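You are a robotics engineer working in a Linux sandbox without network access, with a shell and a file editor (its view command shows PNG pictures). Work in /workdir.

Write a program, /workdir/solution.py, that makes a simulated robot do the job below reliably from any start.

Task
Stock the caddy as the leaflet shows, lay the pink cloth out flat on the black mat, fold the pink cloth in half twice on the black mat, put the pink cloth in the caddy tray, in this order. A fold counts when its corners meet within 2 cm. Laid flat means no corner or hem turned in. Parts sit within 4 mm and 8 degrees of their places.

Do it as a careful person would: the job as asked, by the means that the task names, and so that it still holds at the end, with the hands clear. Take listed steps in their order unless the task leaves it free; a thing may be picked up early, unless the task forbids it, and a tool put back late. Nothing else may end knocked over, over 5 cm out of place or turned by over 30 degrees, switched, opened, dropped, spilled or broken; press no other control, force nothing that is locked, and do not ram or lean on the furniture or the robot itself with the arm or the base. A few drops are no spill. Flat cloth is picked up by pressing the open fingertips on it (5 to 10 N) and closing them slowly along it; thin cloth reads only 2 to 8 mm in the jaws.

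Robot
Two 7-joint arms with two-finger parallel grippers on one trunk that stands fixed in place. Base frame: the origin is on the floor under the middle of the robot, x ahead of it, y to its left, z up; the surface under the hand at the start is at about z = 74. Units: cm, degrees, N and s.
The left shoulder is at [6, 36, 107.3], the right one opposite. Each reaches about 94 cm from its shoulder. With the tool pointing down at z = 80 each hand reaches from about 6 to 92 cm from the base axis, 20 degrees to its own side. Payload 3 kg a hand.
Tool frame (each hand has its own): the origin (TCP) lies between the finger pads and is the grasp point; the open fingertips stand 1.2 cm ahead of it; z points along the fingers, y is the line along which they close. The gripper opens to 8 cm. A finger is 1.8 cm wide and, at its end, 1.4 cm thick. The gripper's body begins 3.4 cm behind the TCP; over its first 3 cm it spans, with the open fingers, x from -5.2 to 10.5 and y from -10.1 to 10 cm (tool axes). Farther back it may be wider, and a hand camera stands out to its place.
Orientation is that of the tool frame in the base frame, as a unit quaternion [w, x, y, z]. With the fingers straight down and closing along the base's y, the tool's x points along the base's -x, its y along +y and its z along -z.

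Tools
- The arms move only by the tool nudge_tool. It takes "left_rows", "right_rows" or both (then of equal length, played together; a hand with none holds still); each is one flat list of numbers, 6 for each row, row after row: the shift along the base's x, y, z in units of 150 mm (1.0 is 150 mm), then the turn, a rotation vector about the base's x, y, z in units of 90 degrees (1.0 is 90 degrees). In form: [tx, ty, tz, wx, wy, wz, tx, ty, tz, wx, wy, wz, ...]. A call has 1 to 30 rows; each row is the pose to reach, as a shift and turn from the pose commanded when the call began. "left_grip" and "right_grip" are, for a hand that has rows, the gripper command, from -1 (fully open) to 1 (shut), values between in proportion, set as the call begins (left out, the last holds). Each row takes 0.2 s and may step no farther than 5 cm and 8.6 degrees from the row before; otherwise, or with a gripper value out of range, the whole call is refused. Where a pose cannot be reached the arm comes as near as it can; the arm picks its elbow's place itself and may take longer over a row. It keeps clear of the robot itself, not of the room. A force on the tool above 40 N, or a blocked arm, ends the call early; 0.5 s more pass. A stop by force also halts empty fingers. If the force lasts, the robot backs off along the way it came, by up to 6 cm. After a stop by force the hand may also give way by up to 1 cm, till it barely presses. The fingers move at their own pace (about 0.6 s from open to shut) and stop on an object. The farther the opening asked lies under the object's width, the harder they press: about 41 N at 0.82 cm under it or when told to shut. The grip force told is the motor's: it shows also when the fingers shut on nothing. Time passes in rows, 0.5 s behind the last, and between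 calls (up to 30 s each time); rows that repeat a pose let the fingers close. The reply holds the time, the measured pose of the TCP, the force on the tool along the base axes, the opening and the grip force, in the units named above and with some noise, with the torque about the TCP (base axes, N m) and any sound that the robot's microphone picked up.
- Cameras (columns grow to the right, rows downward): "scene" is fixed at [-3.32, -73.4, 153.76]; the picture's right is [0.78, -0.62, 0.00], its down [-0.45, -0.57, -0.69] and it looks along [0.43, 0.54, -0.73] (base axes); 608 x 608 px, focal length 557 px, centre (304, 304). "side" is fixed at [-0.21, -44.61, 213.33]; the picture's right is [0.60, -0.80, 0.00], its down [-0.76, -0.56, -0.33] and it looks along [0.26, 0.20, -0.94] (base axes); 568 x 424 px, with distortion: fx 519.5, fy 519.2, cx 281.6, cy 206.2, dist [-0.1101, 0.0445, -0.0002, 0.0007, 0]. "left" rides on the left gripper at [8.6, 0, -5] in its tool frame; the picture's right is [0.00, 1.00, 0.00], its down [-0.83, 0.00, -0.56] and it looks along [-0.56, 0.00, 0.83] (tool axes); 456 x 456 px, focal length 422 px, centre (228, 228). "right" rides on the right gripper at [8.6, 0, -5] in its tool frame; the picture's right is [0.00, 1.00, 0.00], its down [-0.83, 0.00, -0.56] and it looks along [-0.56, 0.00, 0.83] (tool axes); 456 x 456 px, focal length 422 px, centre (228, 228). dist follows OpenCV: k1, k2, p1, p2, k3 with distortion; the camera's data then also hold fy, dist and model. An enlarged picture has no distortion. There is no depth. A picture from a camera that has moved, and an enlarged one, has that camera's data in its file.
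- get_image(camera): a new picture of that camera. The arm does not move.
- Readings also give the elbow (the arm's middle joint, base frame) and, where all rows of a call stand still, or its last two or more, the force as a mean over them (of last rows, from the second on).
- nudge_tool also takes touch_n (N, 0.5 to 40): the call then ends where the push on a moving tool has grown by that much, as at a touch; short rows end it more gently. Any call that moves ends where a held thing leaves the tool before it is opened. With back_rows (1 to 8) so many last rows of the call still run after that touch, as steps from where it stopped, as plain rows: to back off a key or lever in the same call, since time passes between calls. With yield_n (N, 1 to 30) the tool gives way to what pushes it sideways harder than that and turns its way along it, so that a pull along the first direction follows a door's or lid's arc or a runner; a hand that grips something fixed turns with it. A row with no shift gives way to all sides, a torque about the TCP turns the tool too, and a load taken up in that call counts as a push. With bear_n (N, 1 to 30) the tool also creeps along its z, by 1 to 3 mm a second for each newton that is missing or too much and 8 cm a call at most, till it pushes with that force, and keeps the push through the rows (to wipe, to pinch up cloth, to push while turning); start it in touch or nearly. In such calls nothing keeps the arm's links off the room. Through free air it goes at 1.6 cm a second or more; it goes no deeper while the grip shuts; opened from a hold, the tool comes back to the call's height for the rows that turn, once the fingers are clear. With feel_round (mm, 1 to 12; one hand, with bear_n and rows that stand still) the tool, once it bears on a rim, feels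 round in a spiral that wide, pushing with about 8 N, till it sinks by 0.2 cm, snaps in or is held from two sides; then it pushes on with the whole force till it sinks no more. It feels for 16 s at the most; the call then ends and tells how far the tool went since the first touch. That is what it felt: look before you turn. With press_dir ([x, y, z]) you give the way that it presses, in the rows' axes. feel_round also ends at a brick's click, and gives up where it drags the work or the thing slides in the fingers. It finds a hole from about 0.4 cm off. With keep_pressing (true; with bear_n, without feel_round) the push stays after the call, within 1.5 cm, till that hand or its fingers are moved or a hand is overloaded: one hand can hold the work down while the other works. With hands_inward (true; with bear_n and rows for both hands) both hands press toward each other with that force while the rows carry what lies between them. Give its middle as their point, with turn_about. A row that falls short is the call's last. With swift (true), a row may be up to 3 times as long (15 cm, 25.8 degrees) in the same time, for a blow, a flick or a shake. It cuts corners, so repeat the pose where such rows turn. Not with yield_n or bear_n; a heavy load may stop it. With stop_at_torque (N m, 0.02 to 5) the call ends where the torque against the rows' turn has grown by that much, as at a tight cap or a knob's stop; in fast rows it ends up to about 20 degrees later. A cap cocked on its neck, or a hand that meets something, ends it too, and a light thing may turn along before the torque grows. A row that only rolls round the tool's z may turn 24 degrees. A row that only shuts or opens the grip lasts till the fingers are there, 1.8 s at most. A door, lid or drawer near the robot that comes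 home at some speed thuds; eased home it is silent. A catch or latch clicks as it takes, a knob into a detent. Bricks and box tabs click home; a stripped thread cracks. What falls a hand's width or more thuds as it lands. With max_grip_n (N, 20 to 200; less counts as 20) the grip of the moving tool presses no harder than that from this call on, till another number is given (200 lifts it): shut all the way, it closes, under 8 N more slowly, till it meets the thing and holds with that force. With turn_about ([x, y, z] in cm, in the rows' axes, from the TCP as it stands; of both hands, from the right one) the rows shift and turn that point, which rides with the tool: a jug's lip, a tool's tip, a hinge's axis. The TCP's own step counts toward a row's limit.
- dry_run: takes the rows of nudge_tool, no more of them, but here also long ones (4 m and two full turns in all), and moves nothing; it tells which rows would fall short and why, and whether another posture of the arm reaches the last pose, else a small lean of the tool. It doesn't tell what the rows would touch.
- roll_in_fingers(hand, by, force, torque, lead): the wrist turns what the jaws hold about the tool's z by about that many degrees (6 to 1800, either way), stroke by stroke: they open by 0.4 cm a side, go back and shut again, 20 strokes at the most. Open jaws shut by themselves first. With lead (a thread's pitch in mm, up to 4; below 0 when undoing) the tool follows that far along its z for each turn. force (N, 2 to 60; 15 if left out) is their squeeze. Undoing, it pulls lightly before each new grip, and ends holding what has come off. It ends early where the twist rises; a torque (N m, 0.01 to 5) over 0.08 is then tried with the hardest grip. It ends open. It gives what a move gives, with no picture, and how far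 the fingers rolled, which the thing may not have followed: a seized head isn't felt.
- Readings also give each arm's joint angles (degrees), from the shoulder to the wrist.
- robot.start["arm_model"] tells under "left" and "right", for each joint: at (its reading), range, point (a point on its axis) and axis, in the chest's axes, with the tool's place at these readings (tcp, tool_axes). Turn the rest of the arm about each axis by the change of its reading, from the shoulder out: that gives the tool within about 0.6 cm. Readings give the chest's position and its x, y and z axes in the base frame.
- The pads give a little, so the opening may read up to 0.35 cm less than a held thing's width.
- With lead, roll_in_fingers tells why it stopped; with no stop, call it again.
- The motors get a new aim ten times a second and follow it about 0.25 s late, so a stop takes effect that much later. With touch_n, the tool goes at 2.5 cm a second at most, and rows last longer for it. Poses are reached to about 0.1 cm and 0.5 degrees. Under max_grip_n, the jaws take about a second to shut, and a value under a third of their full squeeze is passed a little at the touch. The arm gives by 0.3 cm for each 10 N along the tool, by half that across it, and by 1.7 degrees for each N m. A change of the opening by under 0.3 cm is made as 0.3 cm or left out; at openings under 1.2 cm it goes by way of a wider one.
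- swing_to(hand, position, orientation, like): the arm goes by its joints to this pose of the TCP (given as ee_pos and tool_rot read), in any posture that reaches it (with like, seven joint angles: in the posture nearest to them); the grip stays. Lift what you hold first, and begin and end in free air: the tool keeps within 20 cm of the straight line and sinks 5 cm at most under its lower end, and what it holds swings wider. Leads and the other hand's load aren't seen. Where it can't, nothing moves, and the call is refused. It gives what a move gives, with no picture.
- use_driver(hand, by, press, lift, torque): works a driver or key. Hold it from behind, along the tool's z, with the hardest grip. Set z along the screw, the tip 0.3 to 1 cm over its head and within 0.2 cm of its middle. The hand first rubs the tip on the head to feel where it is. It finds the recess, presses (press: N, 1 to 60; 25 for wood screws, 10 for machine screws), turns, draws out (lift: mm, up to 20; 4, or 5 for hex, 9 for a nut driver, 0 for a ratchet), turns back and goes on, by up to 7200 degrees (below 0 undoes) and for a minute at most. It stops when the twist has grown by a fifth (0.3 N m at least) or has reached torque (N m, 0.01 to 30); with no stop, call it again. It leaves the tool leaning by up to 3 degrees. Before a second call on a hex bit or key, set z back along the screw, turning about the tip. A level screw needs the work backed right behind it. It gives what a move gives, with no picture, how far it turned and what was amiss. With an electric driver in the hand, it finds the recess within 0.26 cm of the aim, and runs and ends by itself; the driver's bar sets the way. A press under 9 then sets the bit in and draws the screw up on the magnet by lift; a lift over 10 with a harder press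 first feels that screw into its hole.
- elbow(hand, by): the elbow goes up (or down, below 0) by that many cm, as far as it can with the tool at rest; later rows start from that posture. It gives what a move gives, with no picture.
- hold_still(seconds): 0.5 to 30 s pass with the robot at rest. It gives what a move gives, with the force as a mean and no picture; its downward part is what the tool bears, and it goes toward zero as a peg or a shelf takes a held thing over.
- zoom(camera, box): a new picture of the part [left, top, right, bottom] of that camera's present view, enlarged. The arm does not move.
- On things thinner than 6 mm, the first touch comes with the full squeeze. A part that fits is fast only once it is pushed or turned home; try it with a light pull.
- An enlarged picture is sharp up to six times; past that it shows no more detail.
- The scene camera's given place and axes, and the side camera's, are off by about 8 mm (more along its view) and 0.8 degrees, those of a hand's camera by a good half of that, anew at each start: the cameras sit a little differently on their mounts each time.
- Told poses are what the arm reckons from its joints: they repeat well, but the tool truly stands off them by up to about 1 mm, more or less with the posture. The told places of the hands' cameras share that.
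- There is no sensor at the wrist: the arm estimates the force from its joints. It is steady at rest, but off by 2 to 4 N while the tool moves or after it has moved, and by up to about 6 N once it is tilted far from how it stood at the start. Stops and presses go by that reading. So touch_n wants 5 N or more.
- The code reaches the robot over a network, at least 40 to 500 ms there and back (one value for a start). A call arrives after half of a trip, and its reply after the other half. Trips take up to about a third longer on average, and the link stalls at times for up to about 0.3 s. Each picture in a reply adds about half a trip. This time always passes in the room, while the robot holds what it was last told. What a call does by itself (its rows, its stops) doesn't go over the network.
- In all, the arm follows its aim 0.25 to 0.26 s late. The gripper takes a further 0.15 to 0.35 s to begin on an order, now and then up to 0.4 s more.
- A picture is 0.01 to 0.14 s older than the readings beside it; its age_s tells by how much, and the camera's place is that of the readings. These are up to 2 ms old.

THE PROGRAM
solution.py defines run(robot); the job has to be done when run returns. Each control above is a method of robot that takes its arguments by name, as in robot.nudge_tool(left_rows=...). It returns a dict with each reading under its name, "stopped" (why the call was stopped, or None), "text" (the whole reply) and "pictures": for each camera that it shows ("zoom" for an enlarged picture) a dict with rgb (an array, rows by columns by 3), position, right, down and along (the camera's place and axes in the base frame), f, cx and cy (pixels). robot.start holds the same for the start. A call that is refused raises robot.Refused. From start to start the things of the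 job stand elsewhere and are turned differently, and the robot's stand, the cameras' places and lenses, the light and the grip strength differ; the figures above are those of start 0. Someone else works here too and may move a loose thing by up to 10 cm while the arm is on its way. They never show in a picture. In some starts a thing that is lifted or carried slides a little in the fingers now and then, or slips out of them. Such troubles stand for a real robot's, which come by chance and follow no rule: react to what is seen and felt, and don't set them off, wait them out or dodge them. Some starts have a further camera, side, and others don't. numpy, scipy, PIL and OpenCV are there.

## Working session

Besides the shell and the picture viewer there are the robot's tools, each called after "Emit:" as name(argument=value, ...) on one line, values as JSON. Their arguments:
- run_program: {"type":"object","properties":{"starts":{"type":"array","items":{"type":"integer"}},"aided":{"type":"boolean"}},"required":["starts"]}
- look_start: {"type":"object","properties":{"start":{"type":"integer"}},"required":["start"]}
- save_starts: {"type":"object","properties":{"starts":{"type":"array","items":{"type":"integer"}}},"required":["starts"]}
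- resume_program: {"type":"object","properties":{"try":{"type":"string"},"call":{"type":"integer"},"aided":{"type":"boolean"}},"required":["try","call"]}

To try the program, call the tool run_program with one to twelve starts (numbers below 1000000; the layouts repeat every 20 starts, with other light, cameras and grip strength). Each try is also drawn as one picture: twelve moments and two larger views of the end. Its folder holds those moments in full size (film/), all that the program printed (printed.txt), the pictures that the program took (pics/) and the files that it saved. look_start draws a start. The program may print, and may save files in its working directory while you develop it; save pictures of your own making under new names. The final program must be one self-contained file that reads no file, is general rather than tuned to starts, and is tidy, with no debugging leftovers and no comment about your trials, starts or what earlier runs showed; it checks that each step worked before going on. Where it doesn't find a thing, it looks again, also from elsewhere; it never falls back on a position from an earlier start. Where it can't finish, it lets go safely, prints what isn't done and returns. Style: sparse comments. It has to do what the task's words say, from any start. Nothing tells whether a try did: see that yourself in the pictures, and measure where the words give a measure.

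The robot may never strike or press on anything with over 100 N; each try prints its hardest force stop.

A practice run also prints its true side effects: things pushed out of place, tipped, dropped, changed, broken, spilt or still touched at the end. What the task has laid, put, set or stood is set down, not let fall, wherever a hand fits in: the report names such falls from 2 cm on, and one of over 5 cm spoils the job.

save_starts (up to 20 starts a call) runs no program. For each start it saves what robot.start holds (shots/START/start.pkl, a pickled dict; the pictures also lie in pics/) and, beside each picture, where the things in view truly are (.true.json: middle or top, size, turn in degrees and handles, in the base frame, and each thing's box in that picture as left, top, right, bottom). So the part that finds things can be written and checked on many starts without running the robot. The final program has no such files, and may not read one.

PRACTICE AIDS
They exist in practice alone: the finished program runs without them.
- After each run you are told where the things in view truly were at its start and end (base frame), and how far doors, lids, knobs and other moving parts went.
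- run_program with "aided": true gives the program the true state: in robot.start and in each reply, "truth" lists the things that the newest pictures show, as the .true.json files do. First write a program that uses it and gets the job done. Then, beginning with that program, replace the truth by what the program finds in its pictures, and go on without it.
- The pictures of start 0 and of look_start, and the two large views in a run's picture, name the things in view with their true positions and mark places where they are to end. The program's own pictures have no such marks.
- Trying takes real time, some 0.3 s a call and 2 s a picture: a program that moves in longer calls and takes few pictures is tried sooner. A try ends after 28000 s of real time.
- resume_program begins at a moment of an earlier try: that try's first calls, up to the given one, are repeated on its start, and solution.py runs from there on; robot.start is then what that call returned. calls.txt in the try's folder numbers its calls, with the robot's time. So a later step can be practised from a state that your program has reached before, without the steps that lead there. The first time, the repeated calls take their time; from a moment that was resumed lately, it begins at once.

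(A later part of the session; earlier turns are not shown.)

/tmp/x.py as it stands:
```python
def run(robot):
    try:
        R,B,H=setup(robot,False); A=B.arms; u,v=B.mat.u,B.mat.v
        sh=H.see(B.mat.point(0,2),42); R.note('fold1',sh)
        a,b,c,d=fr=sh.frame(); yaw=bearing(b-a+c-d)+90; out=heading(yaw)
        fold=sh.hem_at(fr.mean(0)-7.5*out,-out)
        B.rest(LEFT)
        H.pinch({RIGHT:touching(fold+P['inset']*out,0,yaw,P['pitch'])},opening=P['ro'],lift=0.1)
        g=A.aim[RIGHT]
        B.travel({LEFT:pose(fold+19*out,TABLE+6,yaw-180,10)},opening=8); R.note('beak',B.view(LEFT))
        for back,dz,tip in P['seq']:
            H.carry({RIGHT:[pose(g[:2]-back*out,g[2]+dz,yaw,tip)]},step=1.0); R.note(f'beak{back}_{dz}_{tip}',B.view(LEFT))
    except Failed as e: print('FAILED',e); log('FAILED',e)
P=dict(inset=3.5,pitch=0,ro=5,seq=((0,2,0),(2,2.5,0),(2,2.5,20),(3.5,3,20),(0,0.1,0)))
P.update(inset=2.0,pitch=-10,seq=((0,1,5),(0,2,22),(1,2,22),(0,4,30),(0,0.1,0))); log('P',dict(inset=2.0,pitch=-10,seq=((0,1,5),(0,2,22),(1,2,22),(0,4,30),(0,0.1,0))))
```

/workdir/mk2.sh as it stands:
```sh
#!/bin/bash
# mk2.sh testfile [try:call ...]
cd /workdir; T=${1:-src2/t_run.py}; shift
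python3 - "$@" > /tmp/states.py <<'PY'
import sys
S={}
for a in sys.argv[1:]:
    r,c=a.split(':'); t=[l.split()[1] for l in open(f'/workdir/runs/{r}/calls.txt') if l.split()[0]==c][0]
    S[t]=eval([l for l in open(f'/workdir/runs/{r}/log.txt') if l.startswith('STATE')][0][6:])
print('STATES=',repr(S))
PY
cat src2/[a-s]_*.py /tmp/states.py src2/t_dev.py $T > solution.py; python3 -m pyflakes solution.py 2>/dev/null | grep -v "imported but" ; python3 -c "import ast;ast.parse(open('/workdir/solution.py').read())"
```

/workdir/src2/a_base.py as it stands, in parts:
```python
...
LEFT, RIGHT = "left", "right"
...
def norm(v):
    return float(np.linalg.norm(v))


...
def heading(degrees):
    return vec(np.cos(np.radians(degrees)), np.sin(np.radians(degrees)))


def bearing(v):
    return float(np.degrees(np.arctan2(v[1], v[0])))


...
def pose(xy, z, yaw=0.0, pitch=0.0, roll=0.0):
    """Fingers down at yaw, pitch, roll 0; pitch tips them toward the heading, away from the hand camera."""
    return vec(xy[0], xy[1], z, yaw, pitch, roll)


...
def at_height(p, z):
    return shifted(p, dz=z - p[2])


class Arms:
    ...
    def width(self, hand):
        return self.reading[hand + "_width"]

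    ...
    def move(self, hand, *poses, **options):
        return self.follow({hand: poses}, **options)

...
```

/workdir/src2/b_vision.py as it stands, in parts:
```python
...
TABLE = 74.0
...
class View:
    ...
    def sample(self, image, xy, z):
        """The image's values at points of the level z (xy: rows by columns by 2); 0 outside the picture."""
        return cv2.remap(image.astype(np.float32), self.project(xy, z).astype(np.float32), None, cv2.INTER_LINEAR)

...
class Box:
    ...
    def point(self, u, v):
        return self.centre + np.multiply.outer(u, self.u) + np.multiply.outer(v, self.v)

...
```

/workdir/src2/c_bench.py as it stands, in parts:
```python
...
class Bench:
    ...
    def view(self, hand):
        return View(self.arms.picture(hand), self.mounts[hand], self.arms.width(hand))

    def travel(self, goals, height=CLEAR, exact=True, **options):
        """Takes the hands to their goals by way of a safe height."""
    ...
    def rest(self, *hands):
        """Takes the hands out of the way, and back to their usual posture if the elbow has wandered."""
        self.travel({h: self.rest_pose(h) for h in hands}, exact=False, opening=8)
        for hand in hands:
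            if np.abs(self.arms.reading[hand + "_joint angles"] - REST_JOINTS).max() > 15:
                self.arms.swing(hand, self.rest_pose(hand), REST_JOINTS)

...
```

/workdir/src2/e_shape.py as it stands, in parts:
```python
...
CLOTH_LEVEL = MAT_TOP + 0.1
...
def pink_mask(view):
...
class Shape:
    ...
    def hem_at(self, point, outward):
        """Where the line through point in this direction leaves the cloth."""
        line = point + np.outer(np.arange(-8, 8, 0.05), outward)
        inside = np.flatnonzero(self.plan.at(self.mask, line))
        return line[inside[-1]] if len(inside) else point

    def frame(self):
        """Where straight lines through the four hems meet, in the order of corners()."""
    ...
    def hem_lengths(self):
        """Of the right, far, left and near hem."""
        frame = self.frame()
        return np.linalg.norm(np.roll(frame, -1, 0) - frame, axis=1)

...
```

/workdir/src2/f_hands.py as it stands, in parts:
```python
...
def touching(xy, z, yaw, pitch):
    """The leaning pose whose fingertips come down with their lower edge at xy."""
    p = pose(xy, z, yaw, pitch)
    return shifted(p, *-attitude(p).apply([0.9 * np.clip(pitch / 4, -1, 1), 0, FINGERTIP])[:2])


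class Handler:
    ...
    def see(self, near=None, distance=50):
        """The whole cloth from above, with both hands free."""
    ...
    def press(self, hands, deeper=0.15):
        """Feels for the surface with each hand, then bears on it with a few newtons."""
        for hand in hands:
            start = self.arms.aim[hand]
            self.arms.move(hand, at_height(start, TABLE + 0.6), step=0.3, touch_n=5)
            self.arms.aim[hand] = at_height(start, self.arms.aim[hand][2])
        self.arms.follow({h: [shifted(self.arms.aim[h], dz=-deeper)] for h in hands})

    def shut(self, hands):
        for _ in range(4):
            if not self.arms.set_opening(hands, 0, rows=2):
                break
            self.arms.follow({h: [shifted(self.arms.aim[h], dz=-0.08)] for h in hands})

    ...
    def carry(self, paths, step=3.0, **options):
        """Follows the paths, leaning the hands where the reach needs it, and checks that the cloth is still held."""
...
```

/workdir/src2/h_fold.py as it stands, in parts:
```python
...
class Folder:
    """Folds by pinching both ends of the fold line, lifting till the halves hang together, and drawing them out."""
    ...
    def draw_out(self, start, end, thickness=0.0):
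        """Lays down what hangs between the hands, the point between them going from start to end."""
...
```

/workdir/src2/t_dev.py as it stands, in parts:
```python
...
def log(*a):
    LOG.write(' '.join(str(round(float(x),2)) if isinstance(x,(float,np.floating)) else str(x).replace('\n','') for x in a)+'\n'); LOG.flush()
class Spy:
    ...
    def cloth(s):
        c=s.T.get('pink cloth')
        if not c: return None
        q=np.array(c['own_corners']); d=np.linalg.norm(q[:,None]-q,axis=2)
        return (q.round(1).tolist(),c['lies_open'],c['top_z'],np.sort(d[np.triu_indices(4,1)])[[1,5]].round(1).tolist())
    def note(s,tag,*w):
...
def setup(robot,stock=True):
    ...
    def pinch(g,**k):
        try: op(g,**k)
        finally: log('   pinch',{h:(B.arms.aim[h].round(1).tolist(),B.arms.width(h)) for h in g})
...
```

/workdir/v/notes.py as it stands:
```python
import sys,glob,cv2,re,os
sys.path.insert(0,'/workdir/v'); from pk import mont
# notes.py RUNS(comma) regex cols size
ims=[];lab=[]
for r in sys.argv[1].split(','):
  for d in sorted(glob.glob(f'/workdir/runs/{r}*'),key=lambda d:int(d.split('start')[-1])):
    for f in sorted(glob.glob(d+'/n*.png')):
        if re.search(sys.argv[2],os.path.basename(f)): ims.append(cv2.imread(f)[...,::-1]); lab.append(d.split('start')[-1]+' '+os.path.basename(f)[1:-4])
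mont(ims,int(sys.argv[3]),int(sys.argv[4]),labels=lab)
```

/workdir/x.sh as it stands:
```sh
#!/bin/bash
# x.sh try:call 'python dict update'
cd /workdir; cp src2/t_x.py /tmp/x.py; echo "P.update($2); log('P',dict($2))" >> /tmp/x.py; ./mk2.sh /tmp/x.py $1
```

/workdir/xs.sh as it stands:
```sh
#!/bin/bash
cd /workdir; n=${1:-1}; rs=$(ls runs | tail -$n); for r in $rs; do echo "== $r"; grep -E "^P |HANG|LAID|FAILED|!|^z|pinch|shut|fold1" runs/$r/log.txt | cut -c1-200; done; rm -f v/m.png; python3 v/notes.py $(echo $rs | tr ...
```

View /workdir/v/m.png

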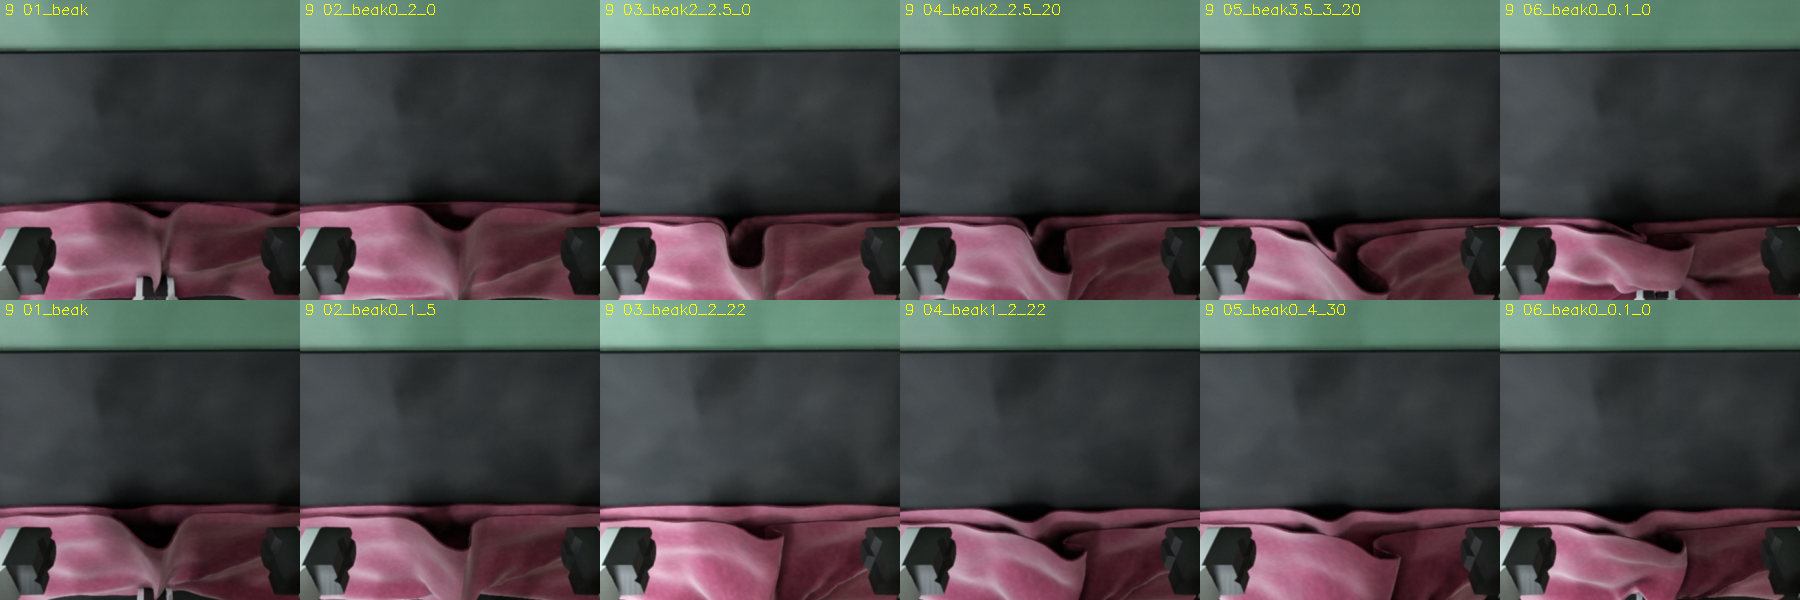

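```bash
cd /workdir; for r in 060 061; do sed -n '/^def run/,$p' runs/${r}_start9/solution.py | cut -c1-220; cut -c1-200 runs/${r}_start9/log.txt | tail -n +2; done; rm -f v/m.png; python3 v/notes.py 060,061 . 7 250
```

```text
def run(robot):
    try:
        R,B,H=setup(robot,False)
        S=Spreader(H); F=Folder(H,S.home); F.note=R.note
        u,v=B.mat.u,B.mat.v; A=B.arms
        sh=H.see(B.mat.point(0,2),40); R.note('fold1',sh)
        a,b,c,d=sh.frame(); out=heading(bearing(b-a+c-d)+90); mid=sh.frame().mean(0)
        fold=sh.hem_at(mid-7.5*out,-out)+0.3*out; y=bearing(out)
        B.rest(LEFT)
        H.pinch({RIGHT:touching(fold+0.3*out,0,y,8)},opening=5)
        g=A.aim[RIGHT]
        B.travel({LEFT:pose(fold+21*out,TABLE+7,y-180,22)},opening=7)
        for dz,p in ((3,8),(5,8),(7,8),(7,18)):
            H.carry({RIGHT:[pose(g[:2],g[2]+dz,y,p)]},step=1.0); R.note(f'z{dz}p{p}',B.view(LEFT))
        A.move(LEFT,pose(fold+13*out,TABLE+8,y-180,10)); R.note('over',B.view(LEFT))
        A.move(LEFT,pose(fold+13*out,TABLE+2.8,y-180,10),step=1); R.note('down',B.view(LEFT))
        H.shut([LEFT]); H.holding.add(LEFT); R.note('shut',B.view(LEFT),A.width(LEFT),A.width(RIGHT))
        H.carry({LEFT:[pose(g[:2]+12.5*out,g[2]+7,y-180,10)],RIGHT:[pose(g[:2],g[2]+7,y,8)]},step=1)
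        R.note('level',B.view(LEFT))
        A.aim[LEFT]=A.aim[LEFT]
        F.draw_out(B.mat.point(-3,1.8),-u,0.2)
        sh=H.see(S.home,30); R.note('fold2',sh)
    except Failed as e: print('FAILED',e); log('FAILED',e)
[2] 305 fold1 area 0.509 | ([[38.9, 15.2, 74.4], [39.0, 15.5, 74.5], [68.3, 15.5, 75.4], [67.7, 15.3, 74.4]], 0.52, 75.5, [1.2, 29.4])
   pinch {'right': ([53.6, 2.3, 76.5, 89.7, 8.0, 0.0], 0.19)}
[11] 328 z3p8 | ([[39.5, 14.2, 74.4], [40.2, 13.9, 74.7], [67.3, 14.5, 74.6], [68.1, 14.5, 74.4]], 0.46, 79.6, [0.8, 28.6])
[13] 330 z5p8 | ([[40.0, 13.5, 74.4], [40.8, 13.2, 74.7], [66.8, 14.1, 74.6], [67.8, 14.0, 74.4]], 0.43, 81.5, [1.0, 27.8])
[15] 332 z7p8 | ([[40.6, 12.7, 74.4], [41.7, 12.5, 74.7], [66.2, 13.3, 74.6], [67.2, 13.2, 74.4]], 0.38, 83.5, [1.2, 26.6])
[17] 334 z7p18 | ([[40.6, 12.7, 74.4], [42.3, 12.5, 74.7], [66.1, 13.3, 74.6], [67.1, 13.1, 74.4]], 0.38, 83.8, [1.7, 26.5])
[19] 337 over | ([[40.6, 12.7, 74.4], [42.3, 12.5, 74.7], [66.1, 13.3, 74.6], [67.1, 13.1, 74.4]], 0.38, 83.8, [1.7, 26.5])
[21] 340 down | ([[40.6, 12.7, 74.4], [42.3, 12.5, 74.7], [66.1, 13.3, 74.6], [67.1, 13.1, 74.4]], 0.38, 83.8, [1.7, 26.5])
[23] 343 shut 0.0 0.19 | ([[40.6, 12.7, 74.4], [42.3, 12.5, 74.7], [66.1, 13.3, 74.6], [67.1, 13.1, 74.4]], 0.38, 83.8, [1.7, 26.5])
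FAILED the cloth slipped out of the fingers
def run(robot):
    try:
        R,B,H=setup(robot,False)
        S=Spreader(H); F=Folder(H,S.home); F.note=R.note
        u,v=B.mat.u,B.mat.v; A=B.arms
        sh=H.see(B.mat.point(0,2),40); R.note('fold1',sh)
        a,b,c,d=sh.frame(); out=heading(bearing(b-a+c-d)+90); mid=sh.frame().mean(0)
        fold=sh.hem_at(mid-7.5*out,-out)+0.3*out; y=bearing(out)
        B.rest(LEFT)
        H.pinch({RIGHT:touching(fold+0.0*out,0,y,16)},opening=5,lift=0.1)
        g=A.aim[RIGHT]
        B.travel({LEFT:pose(fold+18*out,TABLE+8,y-180,12)},opening=7)
        R.note('z0',B.view(LEFT))
        for dz,p in ((3,4),(6,-8),(8,-16),(8,-28),(10,-28)):
            H.carry({RIGHT:[pose(g[:2],g[2]+dz,y,p)]},step=1.0); vw=B.view(LEFT); e=hem_line(vw,fold+13*out,out,range(-6,7,2)); R.note(f'z{dz}p{p}',vw,e)
        hem=fold+(13+np.median(e))*out
        A.move(LEFT,pose(hem-1.3*out,TABLE+9,y-180,10)); R.note('over',B.view(LEFT))
        A.move(LEFT,pose(hem-1.3*out,TABLE+2.6,y-180,10),step=1); R.note('down',B.view(LEFT))
        H.shut([LEFT]); H.holding.add(LEFT); R.note('shut',B.view(LEFT),A.width(LEFT),A.width(RIGHT))
        dist=norm((A.aim[LEFT]-A.aim[RIGHT])[:3]); log('dist',dist)
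        H.carry({LEFT:[pose(g[:2]+dist*out,g[2]+9,y-180,-10)],RIGHT:[pose(g[:2],g[2]+10,y,12)]},step=1)
        R.note('level',B.view(LEFT))
        F.draw_out(B.mat.point(-3,1.8),-u,0.2)
        sh=H.see(S.home,30); R.note('fold2',sh)
    except Failed as e: print('FAILED',e); log('FAILED',e)
[2] 305 fold1 area 0.509 | ([[38.9, 15.2, 74.4], [39.0, 15.5, 74.5], [68.3, 15.5, 75.4], [67.7, 15.3, 74.4]], 0.52, 75.5, [1.2, 29.4])
   pinch {'right': ([53.6, 1.8, 75.8, 89.7, 16.0, 0.0], 0.23)}
[10] 330 z0 | ([[39.0, 14.6, 74.4], [39.2, 14.4, 74.6], [67.9, 14.7, 75.2], [68.1, 14.9, 74.4]], 0.49, 75.8, [0.8, 29.1])
[12] 332 z3p4 [1.1 1.1 1.1 1.  0.  0.8 0.6] | ([[39.4, 14.1, 74.4], [39.6, 13.9, 74.6], [67.4, 14.4, 75.1], [68.1, 14.6, 74.4]], 0.48, 78.2, [1.0, 28.7])
[14] 335 z6p-8 [-0.2 -0.1 -0.1 -0.2 -2.6 -0.4 -0.6] | ([[40.1, 12.6, 74.4], [40.3, 12.4, 74.6], [66.4, 13.2, 75.1], [67.2, 13.4, 74.4]], 0.43, 81.0, [1.1, 27.1])
[16] 338 z8p-16 [-1.4 -1.4 -1.4 -1.6 -3.1 -1.8 -2. ] | ([[40.9, 11.1, 74.4], [41.1, 11.0, 74.6], [65.4, 12.0, 75.1], [66.1, 12.3, 74.4]], 0.39, 82.8, [1.0, 25.2])
   ! reach 339.8 {'right': ([54.0, 2.0, 84.0, 90.0, -28.0, 0.0], [54.0, 2.0, 84.0, 89.0, -16.0, -0.0], 59, [23.4, 35.9, 19.8, 103.9, -28.7, 56.6, -29.7])}
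FAILED out of reach
```

View /workdir/v/m.png

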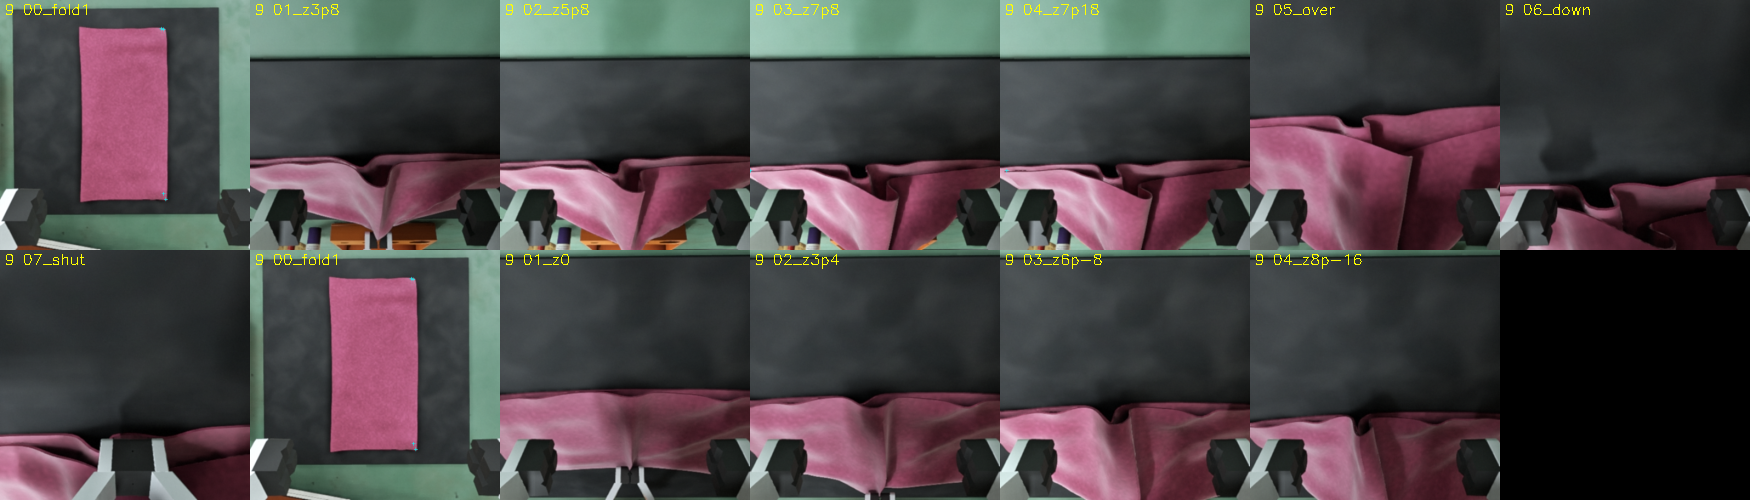

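```bash
cd /workdir; cat > src2/t_x.py <<'E'
ORDER=[1,0,3,2]
def rel(R,tag):
    q=np.array(R.T['pink cloth']['own_corners']); q=q[np.lexsort((q[:,2],))]; log(tag,(q-q.mean(0)).T,R.cloth()[1:])
def hem_line(view,near,out,offs):
    steps=np.arange(-6,5,0.03); xy=near+np.outer(offs,(-out[1],out[0]))[:,None]+np.outer(steps,out)
    cl=view.sample(pink_mask(view),xy,CLOTH_LEVEL)>0.5
    return np.array([steps[np.flatnonzero(l)[-1]] if l.any() else np.nan for l in cl])
def run(robot):
    try:
        R,B,H=setup(robot,False); A=B.arms; u,v=B.mat.u,B.mat.v; F=Folder(H,None)
        sh=H.see(B.mat.point(0,2),42); R.note('fold1',sh)
        a,b,c,d=fr=sh.frame(); yaw=bearing(b-a+c-d)+90; out=heading(yaw)
        fold=sh.hem_at(fr.mean(0)-7.5*out,-out)
        B.rest(LEFT)
        H.pinch({RIGHT:touching(fold+P['inset']*out,0,yaw,P['pitch'])},opening=P['ro'],lift=0.1)
        g=A.aim[RIGHT]; back=P['seq'][-1][0]
        B.travel({LEFT:pose(fold+(19-back)*out,TABLE+7,yaw-180,10)},opening=8); R.note('beak',B.view(LEFT))
        for back,dz,tip in P['seq']:
            H.carry({RIGHT:[pose(g[:2]-back*out,g[2]+dz,yaw,tip)]},step=1.0); vw=B.view(LEFT)
            e=hem_line(vw,fold+(14-back)*out,out,np.arange(-5,5.1,1)); R.note(f'beak{back}_{dz}_{tip}',vw,e)
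        hem=fold+(14-back+np.nanmedian(e[[1,2,3,7,8,9]]))*out
        o=touching(hem-P['in']*out,TABLE+6,yaw-180,P['lp'])
        A.move(LEFT,o,opening=P['lo']); A.move(LEFT,at_height(o,TABLE+P['lz']),step=1); R.note('inside',B.view(LEFT))
        if P['press']: H.press([LEFT],P['press'])
        H.shut([LEFT]); H.holding.add(LEFT); R.note('shut',B.view(LEFT),A.width(LEFT),A.width(RIGHT))
        l,r=A.aim[LEFT],A.aim[RIGHT]; dist=norm((l-r)[:3]); log('z dist',dist)
        H.carry({LEFT:[pose(r[:2]+(dist+P['taut'])*out,r[2]+1,yaw-180,P['lp'])],RIGHT:[pose(r,r[2]+1,yaw,P['end'])]},step=1)
        end=B.mat.point(-11,1.8)
        F.draw_out(B.mat.point(12,1.8),end,0.2); rel(R,'LAID')
        sh=H.see(end+6.5*u,30); R.note('level',sh,sh.hem_lengths())
    except Failed as e: print('FAILED',e); log('FAILED',e)
P={'in':1.0}; P.update(inset=0.0,pitch=18,ro=5,seq=((1,2,10),(2.5,2.5,6),(4,3,4)),lp=8,lo=5,lz=2.2,press=0,taut=0,end=12)
E
./x.sh 050_start9:121 "ro=5"
```

```text
(no output)
```

Emit:
resume_program(try="050_start9", call=121, aided=true)

```text
start 9: the program ran to its end; ended at 366 s after 29 calls; force stops 0; side effects: none; picture: runs/078_start9/film.png
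truly, at the start (base frame, cm): spray bottle middle [45.2, -51.1, 79.7], turned 44.0 degrees; glue stick middle [40.4, -20.5, 78.6], turned -13.0 degrees; oil dropper middle [38.7, -30.4, 78.4], turned -101.0 degrees; tube of nozzle needles middle [36.0, -20.5, 78.3], turned -120.0 degrees; pink cloth middle [58.5, 40.2, 76.4], its own corners [[49.0, 34.3, 74.1], [60.3, 38.2, 74.1], [64.1, 51.3, 74.1], [58.3, 34.5, 74.8]], 19% lying open; black mat top [53.2, 7.0, 74.3], turned -90.0 degrees; caddy tray top [54.7, -29.5, 74.7], turned -90.0 degrees; cleaning caddy middle [54.7, -26.8, 75.6], turned -90.0 degrees
truly, at the end (base frame, cm): spray bottle middle [45.2, -51.1, 79.7], turned 44.0 degrees; glue stick middle [40.4, -20.5, 78.6], turned -13.0 degrees; oil dropper middle [38.7, -30.4, 78.4], turned -101.0 degrees; tube of nozzle needles middle [36.0, -20.5, 78.3], turned -120.0 degrees; pink cloth middle [47.1, 10.2, 74.8], its own corners [[53.5, 17.4, 74.6], [50.3, 17.5, 75.5], [53.7, 17.9, 76.1], [52.8, 15.9, 74.6]], 26% lying open; black mat top [53.2, 7.0, 74.3], turned -90.0 degrees; caddy tray top [54.7, -29.5, 74.7], turned -90.0 degrees; leaflet middle [87.5, 6.8, 87.3], turned -101.0 degrees; cleaning caddy middle [54.7, -26.8, 75.6], turned -90.0 degrees
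```

```bash
cd /workdir; ./xs.sh 1 "beak|inside|shut|level" 4 400; grep beak runs/078*/log.txt | cut -c1-220
```

```text
== 078_start9
P {'ro': 5}
[2] 306 fold1 area 0.509 | ([[38.9, 15.2, 74.4], [39.0, 15.5, 74.5], [68.3, 15.5, 75.4], [67.7, 15.3, 74.4]], 0.52, 75.5, [1.2, 29.4])
   pinch {'right': ([53.6, 1.5, 75.7, 89.7, 18.0, 0.0], 0.34)}
[21] 344 shut 0.46 0.34 | ([[42.1, 12.3, 74.4], [44.0, 13.1, 74.4], [65.0, 12.3, 75.0], [65.4, 12.2, 74.4]], 0.42, 78.5, [2.1, 23.3])
z dist 12.91
LAID [[ 0.9  0.2 -2.3  1.1] [ 0.2 -1.3  0.3  0.7] [-0.6 -0.6  0.3  0.9]] (0.26, 76.8, [1.7, 3.5])
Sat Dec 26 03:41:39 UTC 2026
[10] 330 beak | ([[39.0, 14.4, 74.4], [39.1, 14.6, 74.5], [68.1, 14.5, 75.1], [68.2, 14.6, 74.4]], 0.49, 76.1, [0.7, 29.2])
[12] 332 beak1_2_10 [ 0.7  0.8  0.8  0.8  0.7 -0.5  0.5  0.7  0.6  0.6  0.6] | ([[39.8, 13.9, 74.4], [40.0, 13.9, 74.6], [67.3, 14.1, 74.9], [67.6, 14.1, 74.4]], 0.47, 77.7, [0.6, 27.8])
[14] 334 beak2.5_2.5_6 [ 0.9  0.8  0.8  0.7  0.5 -1.   0.4  0.5  0.6  0.7  0.7] | ([[40.8, 13.2, 74.4], [41.0, 13.2, 74.6], [66.2, 13.3, 74.9], [66.5, 13.3, 74.4]], 0.45, 78.1, [0.6, 25.7])
[16] 336 beak4_3_4 [1.  1.  0.9 0.8 0.7 0.  0.5 0.6 0.8 0.9 1. ] | ([[41.6, 12.3, 74.4], [41.8, 12.3, 74.6], [65.4, 12.3, 74.9], [65.7, 12.3, 74.4]], 0.44, 78.5, [0.6, 24.1])
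```

View /workdir/v/m.png

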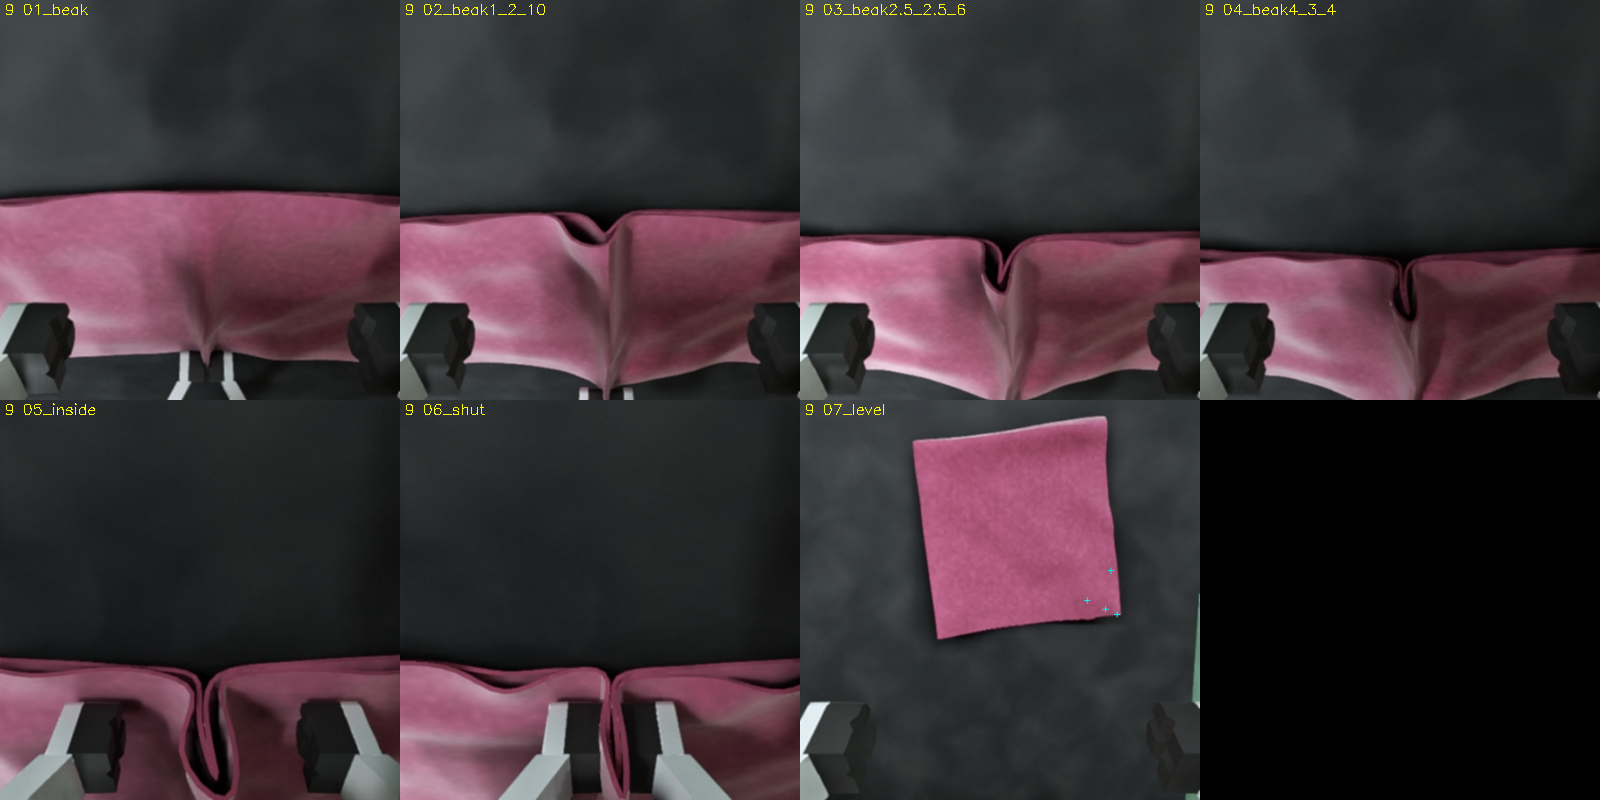

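```bash
cd /workdir; ./x.sh 050_start9:121 "lz=3.1,lo=4.5"
```

```text
(no output)
```

Emit:
resume_program(try="050_start9", call=121, aided=true)

```text
start 9: the program ran to its end; ended at 365 s after 29 calls; force stops 0; side effects: none; picture: runs/079_start9/film.png
truly, at the start (base frame, cm): spray bottle middle [45.2, -51.1, 79.7], turned 44.0 degrees; glue stick middle [40.4, -20.5, 78.6], turned -13.0 degrees; oil dropper middle [38.7, -30.4, 78.4], turned -101.0 degrees; tube of nozzle needles middle [36.0, -20.5, 78.3], turned -120.0 degrees; pink cloth middle [58.5, 40.2, 76.4], its own corners [[49.0, 34.3, 74.1], [60.3, 38.2, 74.1], [64.1, 51.3, 74.1], [58.3, 34.5, 74.8]], 19% lying open; black mat top [53.2, 7.0, 74.3], turned -90.0 degrees; caddy tray top [54.7, -29.5, 74.7], turned -90.0 degrees; cleaning caddy middle [54.7, -26.8, 75.6], turned -90.0 degrees
truly, at the end (base frame, cm): spray bottle middle [45.2, -51.1, 79.7], turned 44.0 degrees; glue stick middle [40.4, -20.5, 78.6], turned -13.0 degrees; oil dropper middle [38.7, -30.4, 78.4], turned -101.0 degrees; tube of nozzle needles middle [36.0, -20.5, 78.3], turned -120.0 degrees; pink cloth middle [47.6, 9.9, 74.7], its own corners [[53.9, 17.2, 74.4], [53.2, 17.3, 74.4], [54.1, 17.4, 76.3], [54.2, 16.1, 74.6]], 26% lying open; black mat top [53.2, 7.0, 74.3], turned -90.0 degrees; caddy tray top [54.7, -29.5, 74.7], turned -90.0 degrees; leaflet middle [87.5, 6.8, 87.3], turned -101.0 degrees; cleaning caddy middle [54.7, -26.8, 75.6], turned -90.0 degrees
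```

```bash
cd /workdir; ./xs.sh 1 "inside|shut|level" 4 400
```

```text
== 079_start9
P {'lz': 3.1, 'lo': 4.5}
[2] 306 fold1 area 0.509 | ([[38.9, 15.2, 74.4], [39.0, 15.5, 74.5], [68.3, 15.5, 75.4], [67.7, 15.3, 74.4]], 0.52, 75.5, [1.2, 29.4])
   pinch {'right': ([53.6, 1.5, 75.7, 89.7, 18.0, 0.0], 0.34)}
[21] 344 shut 0.46 0.34 | ([[42.1, 12.2, 74.4], [42.1, 12.2, 74.6], [65.1, 12.3, 75.0], [65.4, 12.3, 74.4]], 0.42, 78.6, [0.7, 23.3])
z dist 12.69
LAID [[ 0.  -0.6  0.4  0.2] [ 0.2  0.3 -0.9  0.4] [-0.5 -0.5 -0.3  1.4]] (0.26, 76.3, [1.2, 2.1])
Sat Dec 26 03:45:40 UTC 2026
```

View /workdir/v/m.png

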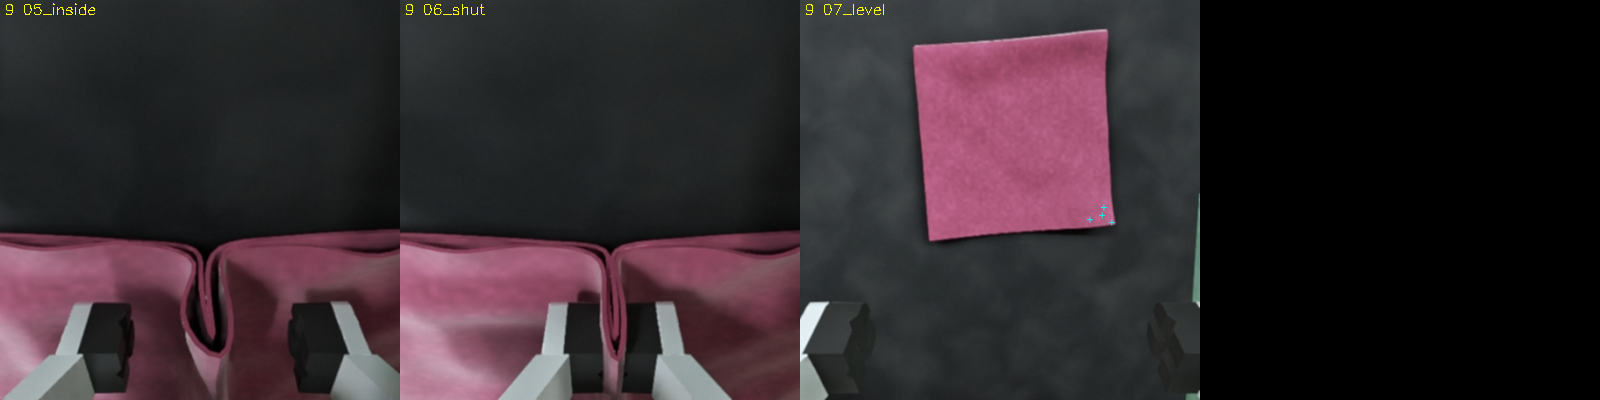

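```bash
cd /workdir; grep -h "! reach" runs/075_start1[23]/log.txt | cut -c1-420; python3 - <<'E'
import glob,re,numpy as np
np.set_printoptions(precision=1,suppress=True)
for d in sorted(glob.glob('/workdir/runs/075*'),key=lambda d:int(d.split('start')[-1])):
    for l in open(d+'/log.txt'):
        m=re.search(r' (fold1|fold2|tray) .*\| \((\[\[.*?\]\])',l)
        if m:
            q=np.array(eval(m[2]))
            print(d.split('start')[-1],m[1],'z',q[:,2]-74.4, ('u',q[:,0]-q[:,0].mean(),'v',q[:,1]-q[:,1].mean()) if m[1]!='fold1' else (q[:,0]>q[:,0].mean()).astype(int))
E
./x.sh 050_start9:121 "lz=3.1,lo=4.5,inset=-0.35,seq=((2,2.5,6),(3.5,3,4))"
```

```text
   ! reach 454.3 {'left': ([38.0, -14.0, 77.0, -90.0, 0.0, 0.0], [47.0, -14.0, 79.0, -90.0, -0.0, -0.0], 52, [29.5, 44.4, 22.6, 101.3, -25.0, 39.4, -23.9]), 'right': ([38.0, -28.0, 77.0, 90.0, 10.0, 0.0], [47.0, -28.0, 78.0, 90.0, 10.0, -0.0], 26, [-7.9, 17.8, 18.6, 151.9, 24.2, 10.3, -103.7])}
   ! reach 1178.5 {'left': ([38.0, -15.0, 77.0, -89.0, 0.0, 0.0], [48.0, -15.0, 79.0, -89.0, 0.0, -0.0], 52, [13.0, 53.3, 42.4, 98.8, -46.8, 47.1, -11.4]), 'right': ([38.0, -28.0, 77.0, 91.0, 10.0, 0.0], [47.0, -28.0, 78.0, 91.0, 10.0, -0.0], 26, [-6.9, 17.6, 17.9, 151.9, 23.9, 10.5, -104.5])}
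   ! reach 294.0 {'left': ([38.0, -4.0, 77.0, -91.0, -0.0, 0.0], [43.0, -4.0, 78.0, -91.0, -0.0, -0.0], 44, [6.3, 39.8, 37.8, 122.6, -46.2, 33.0, -12.8]), 'right': ([38.0, -18.0, 77.0, 89.0, 10.0, 0.0], [42.0, -18.0, 77.0, 88.0, 9.0, 0.0], 28, [19.3, 18.9, 11.2, 151.9, 44.5, 6.5, -102.7])}
   ! reach 554.6 {'left': ([38.0, -4.0, 77.0, -90.0, 0.0, 0.0], [43.0, -4.0, 77.0, -90.0, 0.0, -0.0], 44, [13.2, 36.5, 30.7, 123.8, -38.4, 29.1, -16.3]), 'right': ([38.0, -18.0, 77.0, 90.0, 10.0, 0.0], [42.0, -18.0, 77.0, 90.0, 10.0, -0.0], 28, [22.8, 18.8, 8.5, 151.7, 49.9, 7.1, -108.9])}
0 fold1 z [0.  0.6 0.6 0. ] [0 0 1 1]
0 fold2 z [0.1 0.  0.5 0.1] ('u', array([ 0.9, -3.2,  1.1,  1.4]), 'v', array([-0.1,  0.1,  0.3, -0.3]))
0 tray z [0.4 0.4 1.4 0.4] ('u', array([ 2.2, -8.7,  3.4,  3.2]), 'v', array([-0. ,  0.9,  0.1, -0.8]))
1 fold1 z [0.1 0.1 0.4 0.2] [0 0 1 1]
1 fold2 z [0.1 0.  0.6 0.4] ('u', array([-0.4, -1.3,  0.9,  0.7]), 'v', array([-0.3, -0.3,  0.3,  0.4]))
1 tray z [0.4 0.6 1.6 0.7] ('u', array([-0.3, -1.2,  0.8,  0.8]), 'v', array([-0.3,  0.1,  0.4, -0.2]))
1 fold1 z [0.  1.  0.1 0. ] [0 0 1 1]
1 fold2 z [0.1 0.  0.4 0.2] ('u', array([-0.6, -2. , -0.3,  2.9]), 'v', array([ 0.3,  0.7,  0.6, -1.6]))
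2 fold1 z [0.  0.  0.8 0. ] [0 0 1 1]
2 fold2 z [0.6 1.1 0.5 1.2] ('u', array([ 1.2, -3.9, -1. ,  3.8]), 'v', array([-1.2,  3.8,  3. , -5.5]))
2 fold1 z [0.3 0.  1.4 1.5] [0 0 1 1]
2 fold2 z [0.8 1.6 1.6 2. ] ('u', array([-0.7, -0.5,  0.3,  0.8]), 'v', array([ 0.4,  0.1, -0. , -0.4]))
2 tray z [0.8 1.8 1.6 2.8] ('u', array([-0.2, -0.4,  0.2,  0.5]), 'v', array([ 0.6,  0.1, -0.1, -0.6]))
3 fold1 z [0.7 0.4 0.5 0. ] [0 1 1 0]
3 fold2 z [0.  0.7 0.6 0.3] ('u', array([-0.8,  0.3,  0.5, -0.2]), 'v', array([-0.2,  0.1,  0.5, -0.5]))
3 fold1 z [0.  0.  0.7 0.5] [0 0 1 1]
3 fold2 z [0.  0.2 0.1 1.3] ('u', array([ 4.6, -9.7,  0.6,  4.3]), 'v', array([-2.3,  0.1,  4.7, -2.5]))
5 fold1 z [0.  0.  0.  0.1] [0 1 1 0]
5 fold2 z [0.5 0.  0.  0.3] ('u', array([ 2.6,  2.1, -2.2, -2.4]), 'v', array([-5.8, -3.3,  4.8,  4.3]))
5 fold1 z [0.7 0.3 0.3 0.5] [1 0 0 1]
5 fold2 z [0.9 0.  0.1 0.8] ('u', array([-0.4,  0.8,  1. , -1.4]), 'v', array([ 0.8, -0.9, -0.9,  1. ]))
6 fold1 z [0.  0.  0.1 0. ] [0 1 1 0]
6 fold2 z [0.1 0.  0.5 0. ] ('u', array([-0.2,  0.2,  0.5, -0.4]), 'v', array([ 0.3, -0. , -0.3,  0.1]))
6 tray z [0.4 0.4 0.9 0.7] ('u', array([ 0.2,  0.6,  0.3, -1.1]), 'v', array([-0.4, -0. ,  0.4,  0.2]))
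11 fold1 z [0.4 0.  0.3 0.5] [0 1 1 0]
11 fold2 z [0.2 0.7 1.3 0. ] ('u', array([-0.2,  0.4,  0.1, -0.2]), 'v', array([-0. ,  0.2, -0.2,  0.2]))
11 tray z [0.4 0.4 1.1 0.4] ('u', array([-0.3,  0.9,  0.5, -1.1]), 'v', array([-0.5, -0.4,  0.3,  0.7]))
12 fold1 z [0.9 0.1 0.  0. ] [1 0 0 1]
12 fold1 z [0.7 0.2 0.4 0.4] [1 1 0 0]
13 fold1 z [0.  0.  0.4 0.2] [0 0 1 1]
13 fold1 z [0.4 0.2 1.4 0.9] [0 0 1 1]
14 fold1 z [0.2 0.5 0.2 0. ] [0 0 1 1]
14 fold2 z [0.3 0.1 0.7 0.6] ('u', array([-0.2, -0.4,  0.4,  0.2]), 'v', array([-0.2, -0.5,  0.3,  0.3]))
14 tray z [0.7 0.6 0.9 1.2] ('u', array([ 0.8,  0.2, -1.6,  0.7]), 'v', array([-0.8,  0.1,  0.6,  0.2]))
14 fold1 z [1.  0.9 0.  0.1] [1 1 0 0]
14 fold2 z [0.  0.7 0.  0.2] ('u', array([ 1.8, -0.3,  0.2, -1.6]), 'v', array([ 0.1, -0.8,  1. , -0.5]))
14 tray z [1.4 2.  0.4 1.4] ('u', array([ 1.1, -0.1,  0. , -1.1]), 'v', array([ 0.2, -0.8,  0.2,  0.4]))
16 fold1 z [0.8 0.  0.  0.1] [0 0 1 1]
16 fold2 z [0.  0.3 0.4 0.5] ('u', array([-0.6, -0.3,  0.3,  0.6]), 'v', array([ 0.3, -0.1,  0.2, -0.3]))
16 tray z [0.4 0.6 0.4 0.8] ('u', array([-0.9,  0.2,  0.5,  0.3]), 'v', array([ 0.4,  0.2, -0.4, -0.2]))
16 fold1 z [0.  0.  1.  0.2] [0 1 1 0]
16 fold2 z [0.3 0.1 1.3 0.5] ('u', array([ 1.9,  3.1, -1.5, -3.6]), 'v', array([-2.2, -4. ,  3.7,  2.6]))
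18 fold1 z [0.  0.  0.2 0.3] [0 1 1 0]
18 fold2 z [0.1 0.3 0.  0.3] ('u', array([ 3. ,  2.7, -4.2, -1.4]), 'v', array([-10.1,  -3.1,   8.2,   4.9]))
18 fold1 z [1.  1.  0.  0.7] [1 0 0 1]
18 fold2 z [1.1 0.  0.1 0.9] ('u', array([ 0.2, -0.1, -0.2,  0.1]), 'v', array([ 0.1, -0.3, -0.2,  0.4]))
18 tray z [0.5 0.4 0.6 0.8] ('u', array([ 0.7, -0.2, -0.4, -0.1]), 'v', array([-0.1, -0.2, -0.2,  0.4]))
```

Emit:
resume_program(try="050_start9", call=121, aided=true)

```text
start 9: the program ran to its end; ended at 340 s after 11 calls; force stops 0; side effects: none; picture: runs/080_start9/film.png
truly, at the start (base frame, cm): spray bottle middle [45.2, -51.1, 79.7], turned 44.0 degrees; glue stick middle [40.4, -20.5, 78.6], turned -13.0 degrees; oil dropper middle [38.7, -30.4, 78.4], turned -101.0 degrees; tube of nozzle needles middle [36.0, -20.5, 78.3], turned -120.0 degrees; pink cloth middle [58.5, 40.2, 76.4], its own corners [[49.0, 34.3, 74.1], [60.3, 38.2, 74.1], [64.1, 51.3, 74.1], [58.3, 34.5, 74.8]], 19% lying open; black mat top [53.2, 7.0, 74.3], turned -90.0 degrees; caddy tray top [54.7, -29.5, 74.7], turned -90.0 degrees; cleaning caddy middle [54.7, -26.8, 75.6], turned -90.0 degrees
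truly, at the end (base frame, cm): spray bottle middle [45.2, -51.1, 79.7], turned 44.0 degrees; glue stick middle [40.4, -20.5, 78.6], turned -13.0 degrees; oil dropper middle [38.7, -30.4, 78.4], turned -101.0 degrees; tube of nozzle needles middle [36.0, -20.5, 78.3], turned -120.0 degrees; pink cloth middle [53.7, 8.6, 74.6], its own corners [[38.9, 15.2, 74.4], [39.0, 15.5, 74.5], [68.3, 15.5, 75.4], [67.8, 15.3, 74.4]], 52% lying open; black mat top [53.2, 7.0, 74.3], turned -90.0 degrees; caddy tray top [54.7, -29.5, 74.7], turned -90.0 degrees; cleaning caddy middle [54.7, -26.8, 75.6], turned -90.0 degrees; leaflet middle [87.5, 6.8, 87.3], turned -101.0 degrees
FAILED the cloth slipped out of the fingers
```

```bash
cd /workdir; ./xs.sh 1 "inside|shut|level" 4 300
```

```text
== 080_start9
P {'lz': 3.1, 'lo': 4.5, 'inset': -0.35, 'seq': ((2, 2.5, 6), (3.5, 3, 4))}
[2] 306 fold1 area 0.509 | ([[38.9, 15.2, 74.4], [39.0, 15.5, 74.5], [68.3, 15.5, 75.4], [67.7, 15.3, 74.4]], 0.52, 75.5, [1.2, 29.4])
   pinch {'right': ([53.6, 1.1, 75.7, 89.7, 18.0, 0.0], 0.13)}
FAILED the cloth slipped out of the fingers
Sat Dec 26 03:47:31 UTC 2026Traceback (most recent call last):
  File "/workdir/v/notes.py", line 9, in <module>
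    mont(ims,int(sys.argv[3]),int(sys.argv[4]),labels=lab)
    ~~~~^^^^^^^^^^^^^^^^^^^^^^^^^^^^^^^^^^^^^^^^^^^^^^^^^^
  File "/workdir/v/pk.py", line 12, in mont
    cv2.imwrite(out,np.vstack([np.hstack(o[i:i+cols]) for i in range(0,len(o),cols)]))
                    ~~~~~~~~~^^^^^^^^^^^^^^^^^^^^^^^^^^^^^^^^^^^^^^^^^^^^^^^^^^^^^^^^
    return _nx.concatenate(arrs, 0, dtype=dtype, casting=casting)
           ~~~~~~~~~~~~~~~^^^^^^^^^^^^^^^^^^^^^^^^^^^^^^^^^^^^^^^
ValueError: need at least one array to concatenate
```

```bash
cd /workdir; ./x.sh 050_start9:121 "lz=3.1,lo=4.5,inset=0.45,seq=((2,2.5,6),(3.5,3,4)),end=4"
```

```text
(no output)
```

Emit:
resume_program(try="050_start9", call=121, aided=true)

```text
start 9: the program ran to its end; ended at 366 s after 27 calls; force stops 0; side effects: none; picture: runs/081_start9/film.png
truly, at the start (base frame, cm): spray bottle middle [45.2, -51.1, 79.7], turned 44.0 degrees; glue stick middle [40.4, -20.5, 78.6], turned -13.0 degrees; oil dropper middle [38.7, -30.4, 78.4], turned -101.0 degrees; tube of nozzle needles middle [36.0, -20.5, 78.3], turned -120.0 degrees; pink cloth middle [58.5, 40.2, 76.4], its own corners [[49.0, 34.3, 74.1], [60.3, 38.2, 74.1], [64.1, 51.3, 74.1], [58.3, 34.5, 74.8]], 19% lying open; black mat top [53.2, 7.0, 74.3], turned -90.0 degrees; caddy tray top [54.7, -29.5, 74.7], turned -90.0 degrees; cleaning caddy middle [54.7, -26.8, 75.6], turned -90.0 degrees
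truly, at the end (base frame, cm): spray bottle middle [45.2, -51.1, 79.7], turned 44.0 degrees; glue stick middle [40.4, -20.5, 78.6], turned -13.0 degrees; oil dropper middle [38.7, -30.4, 78.4], turned -101.0 degrees; tube of nozzle needles middle [36.0, -20.5, 78.3], turned -120.0 degrees; pink cloth middle [49.9, 5.2, 75.0], its own corners [[59.6, -5.0, 74.4], [52.2, 16.2, 75.7], [55.4, 15.9, 74.8], [59.8, 3.6, 75.9]], 39% lying open; black mat top [53.2, 7.0, 74.3], turned -90.0 degrees; caddy tray top [54.7, -29.5, 74.7], turned -90.0 degrees; leaflet middle [87.5, 6.8, 87.3], turned -101.0 degrees; cleaning caddy middle [54.7, -26.8, 75.6], turned -90.0 degrees
```

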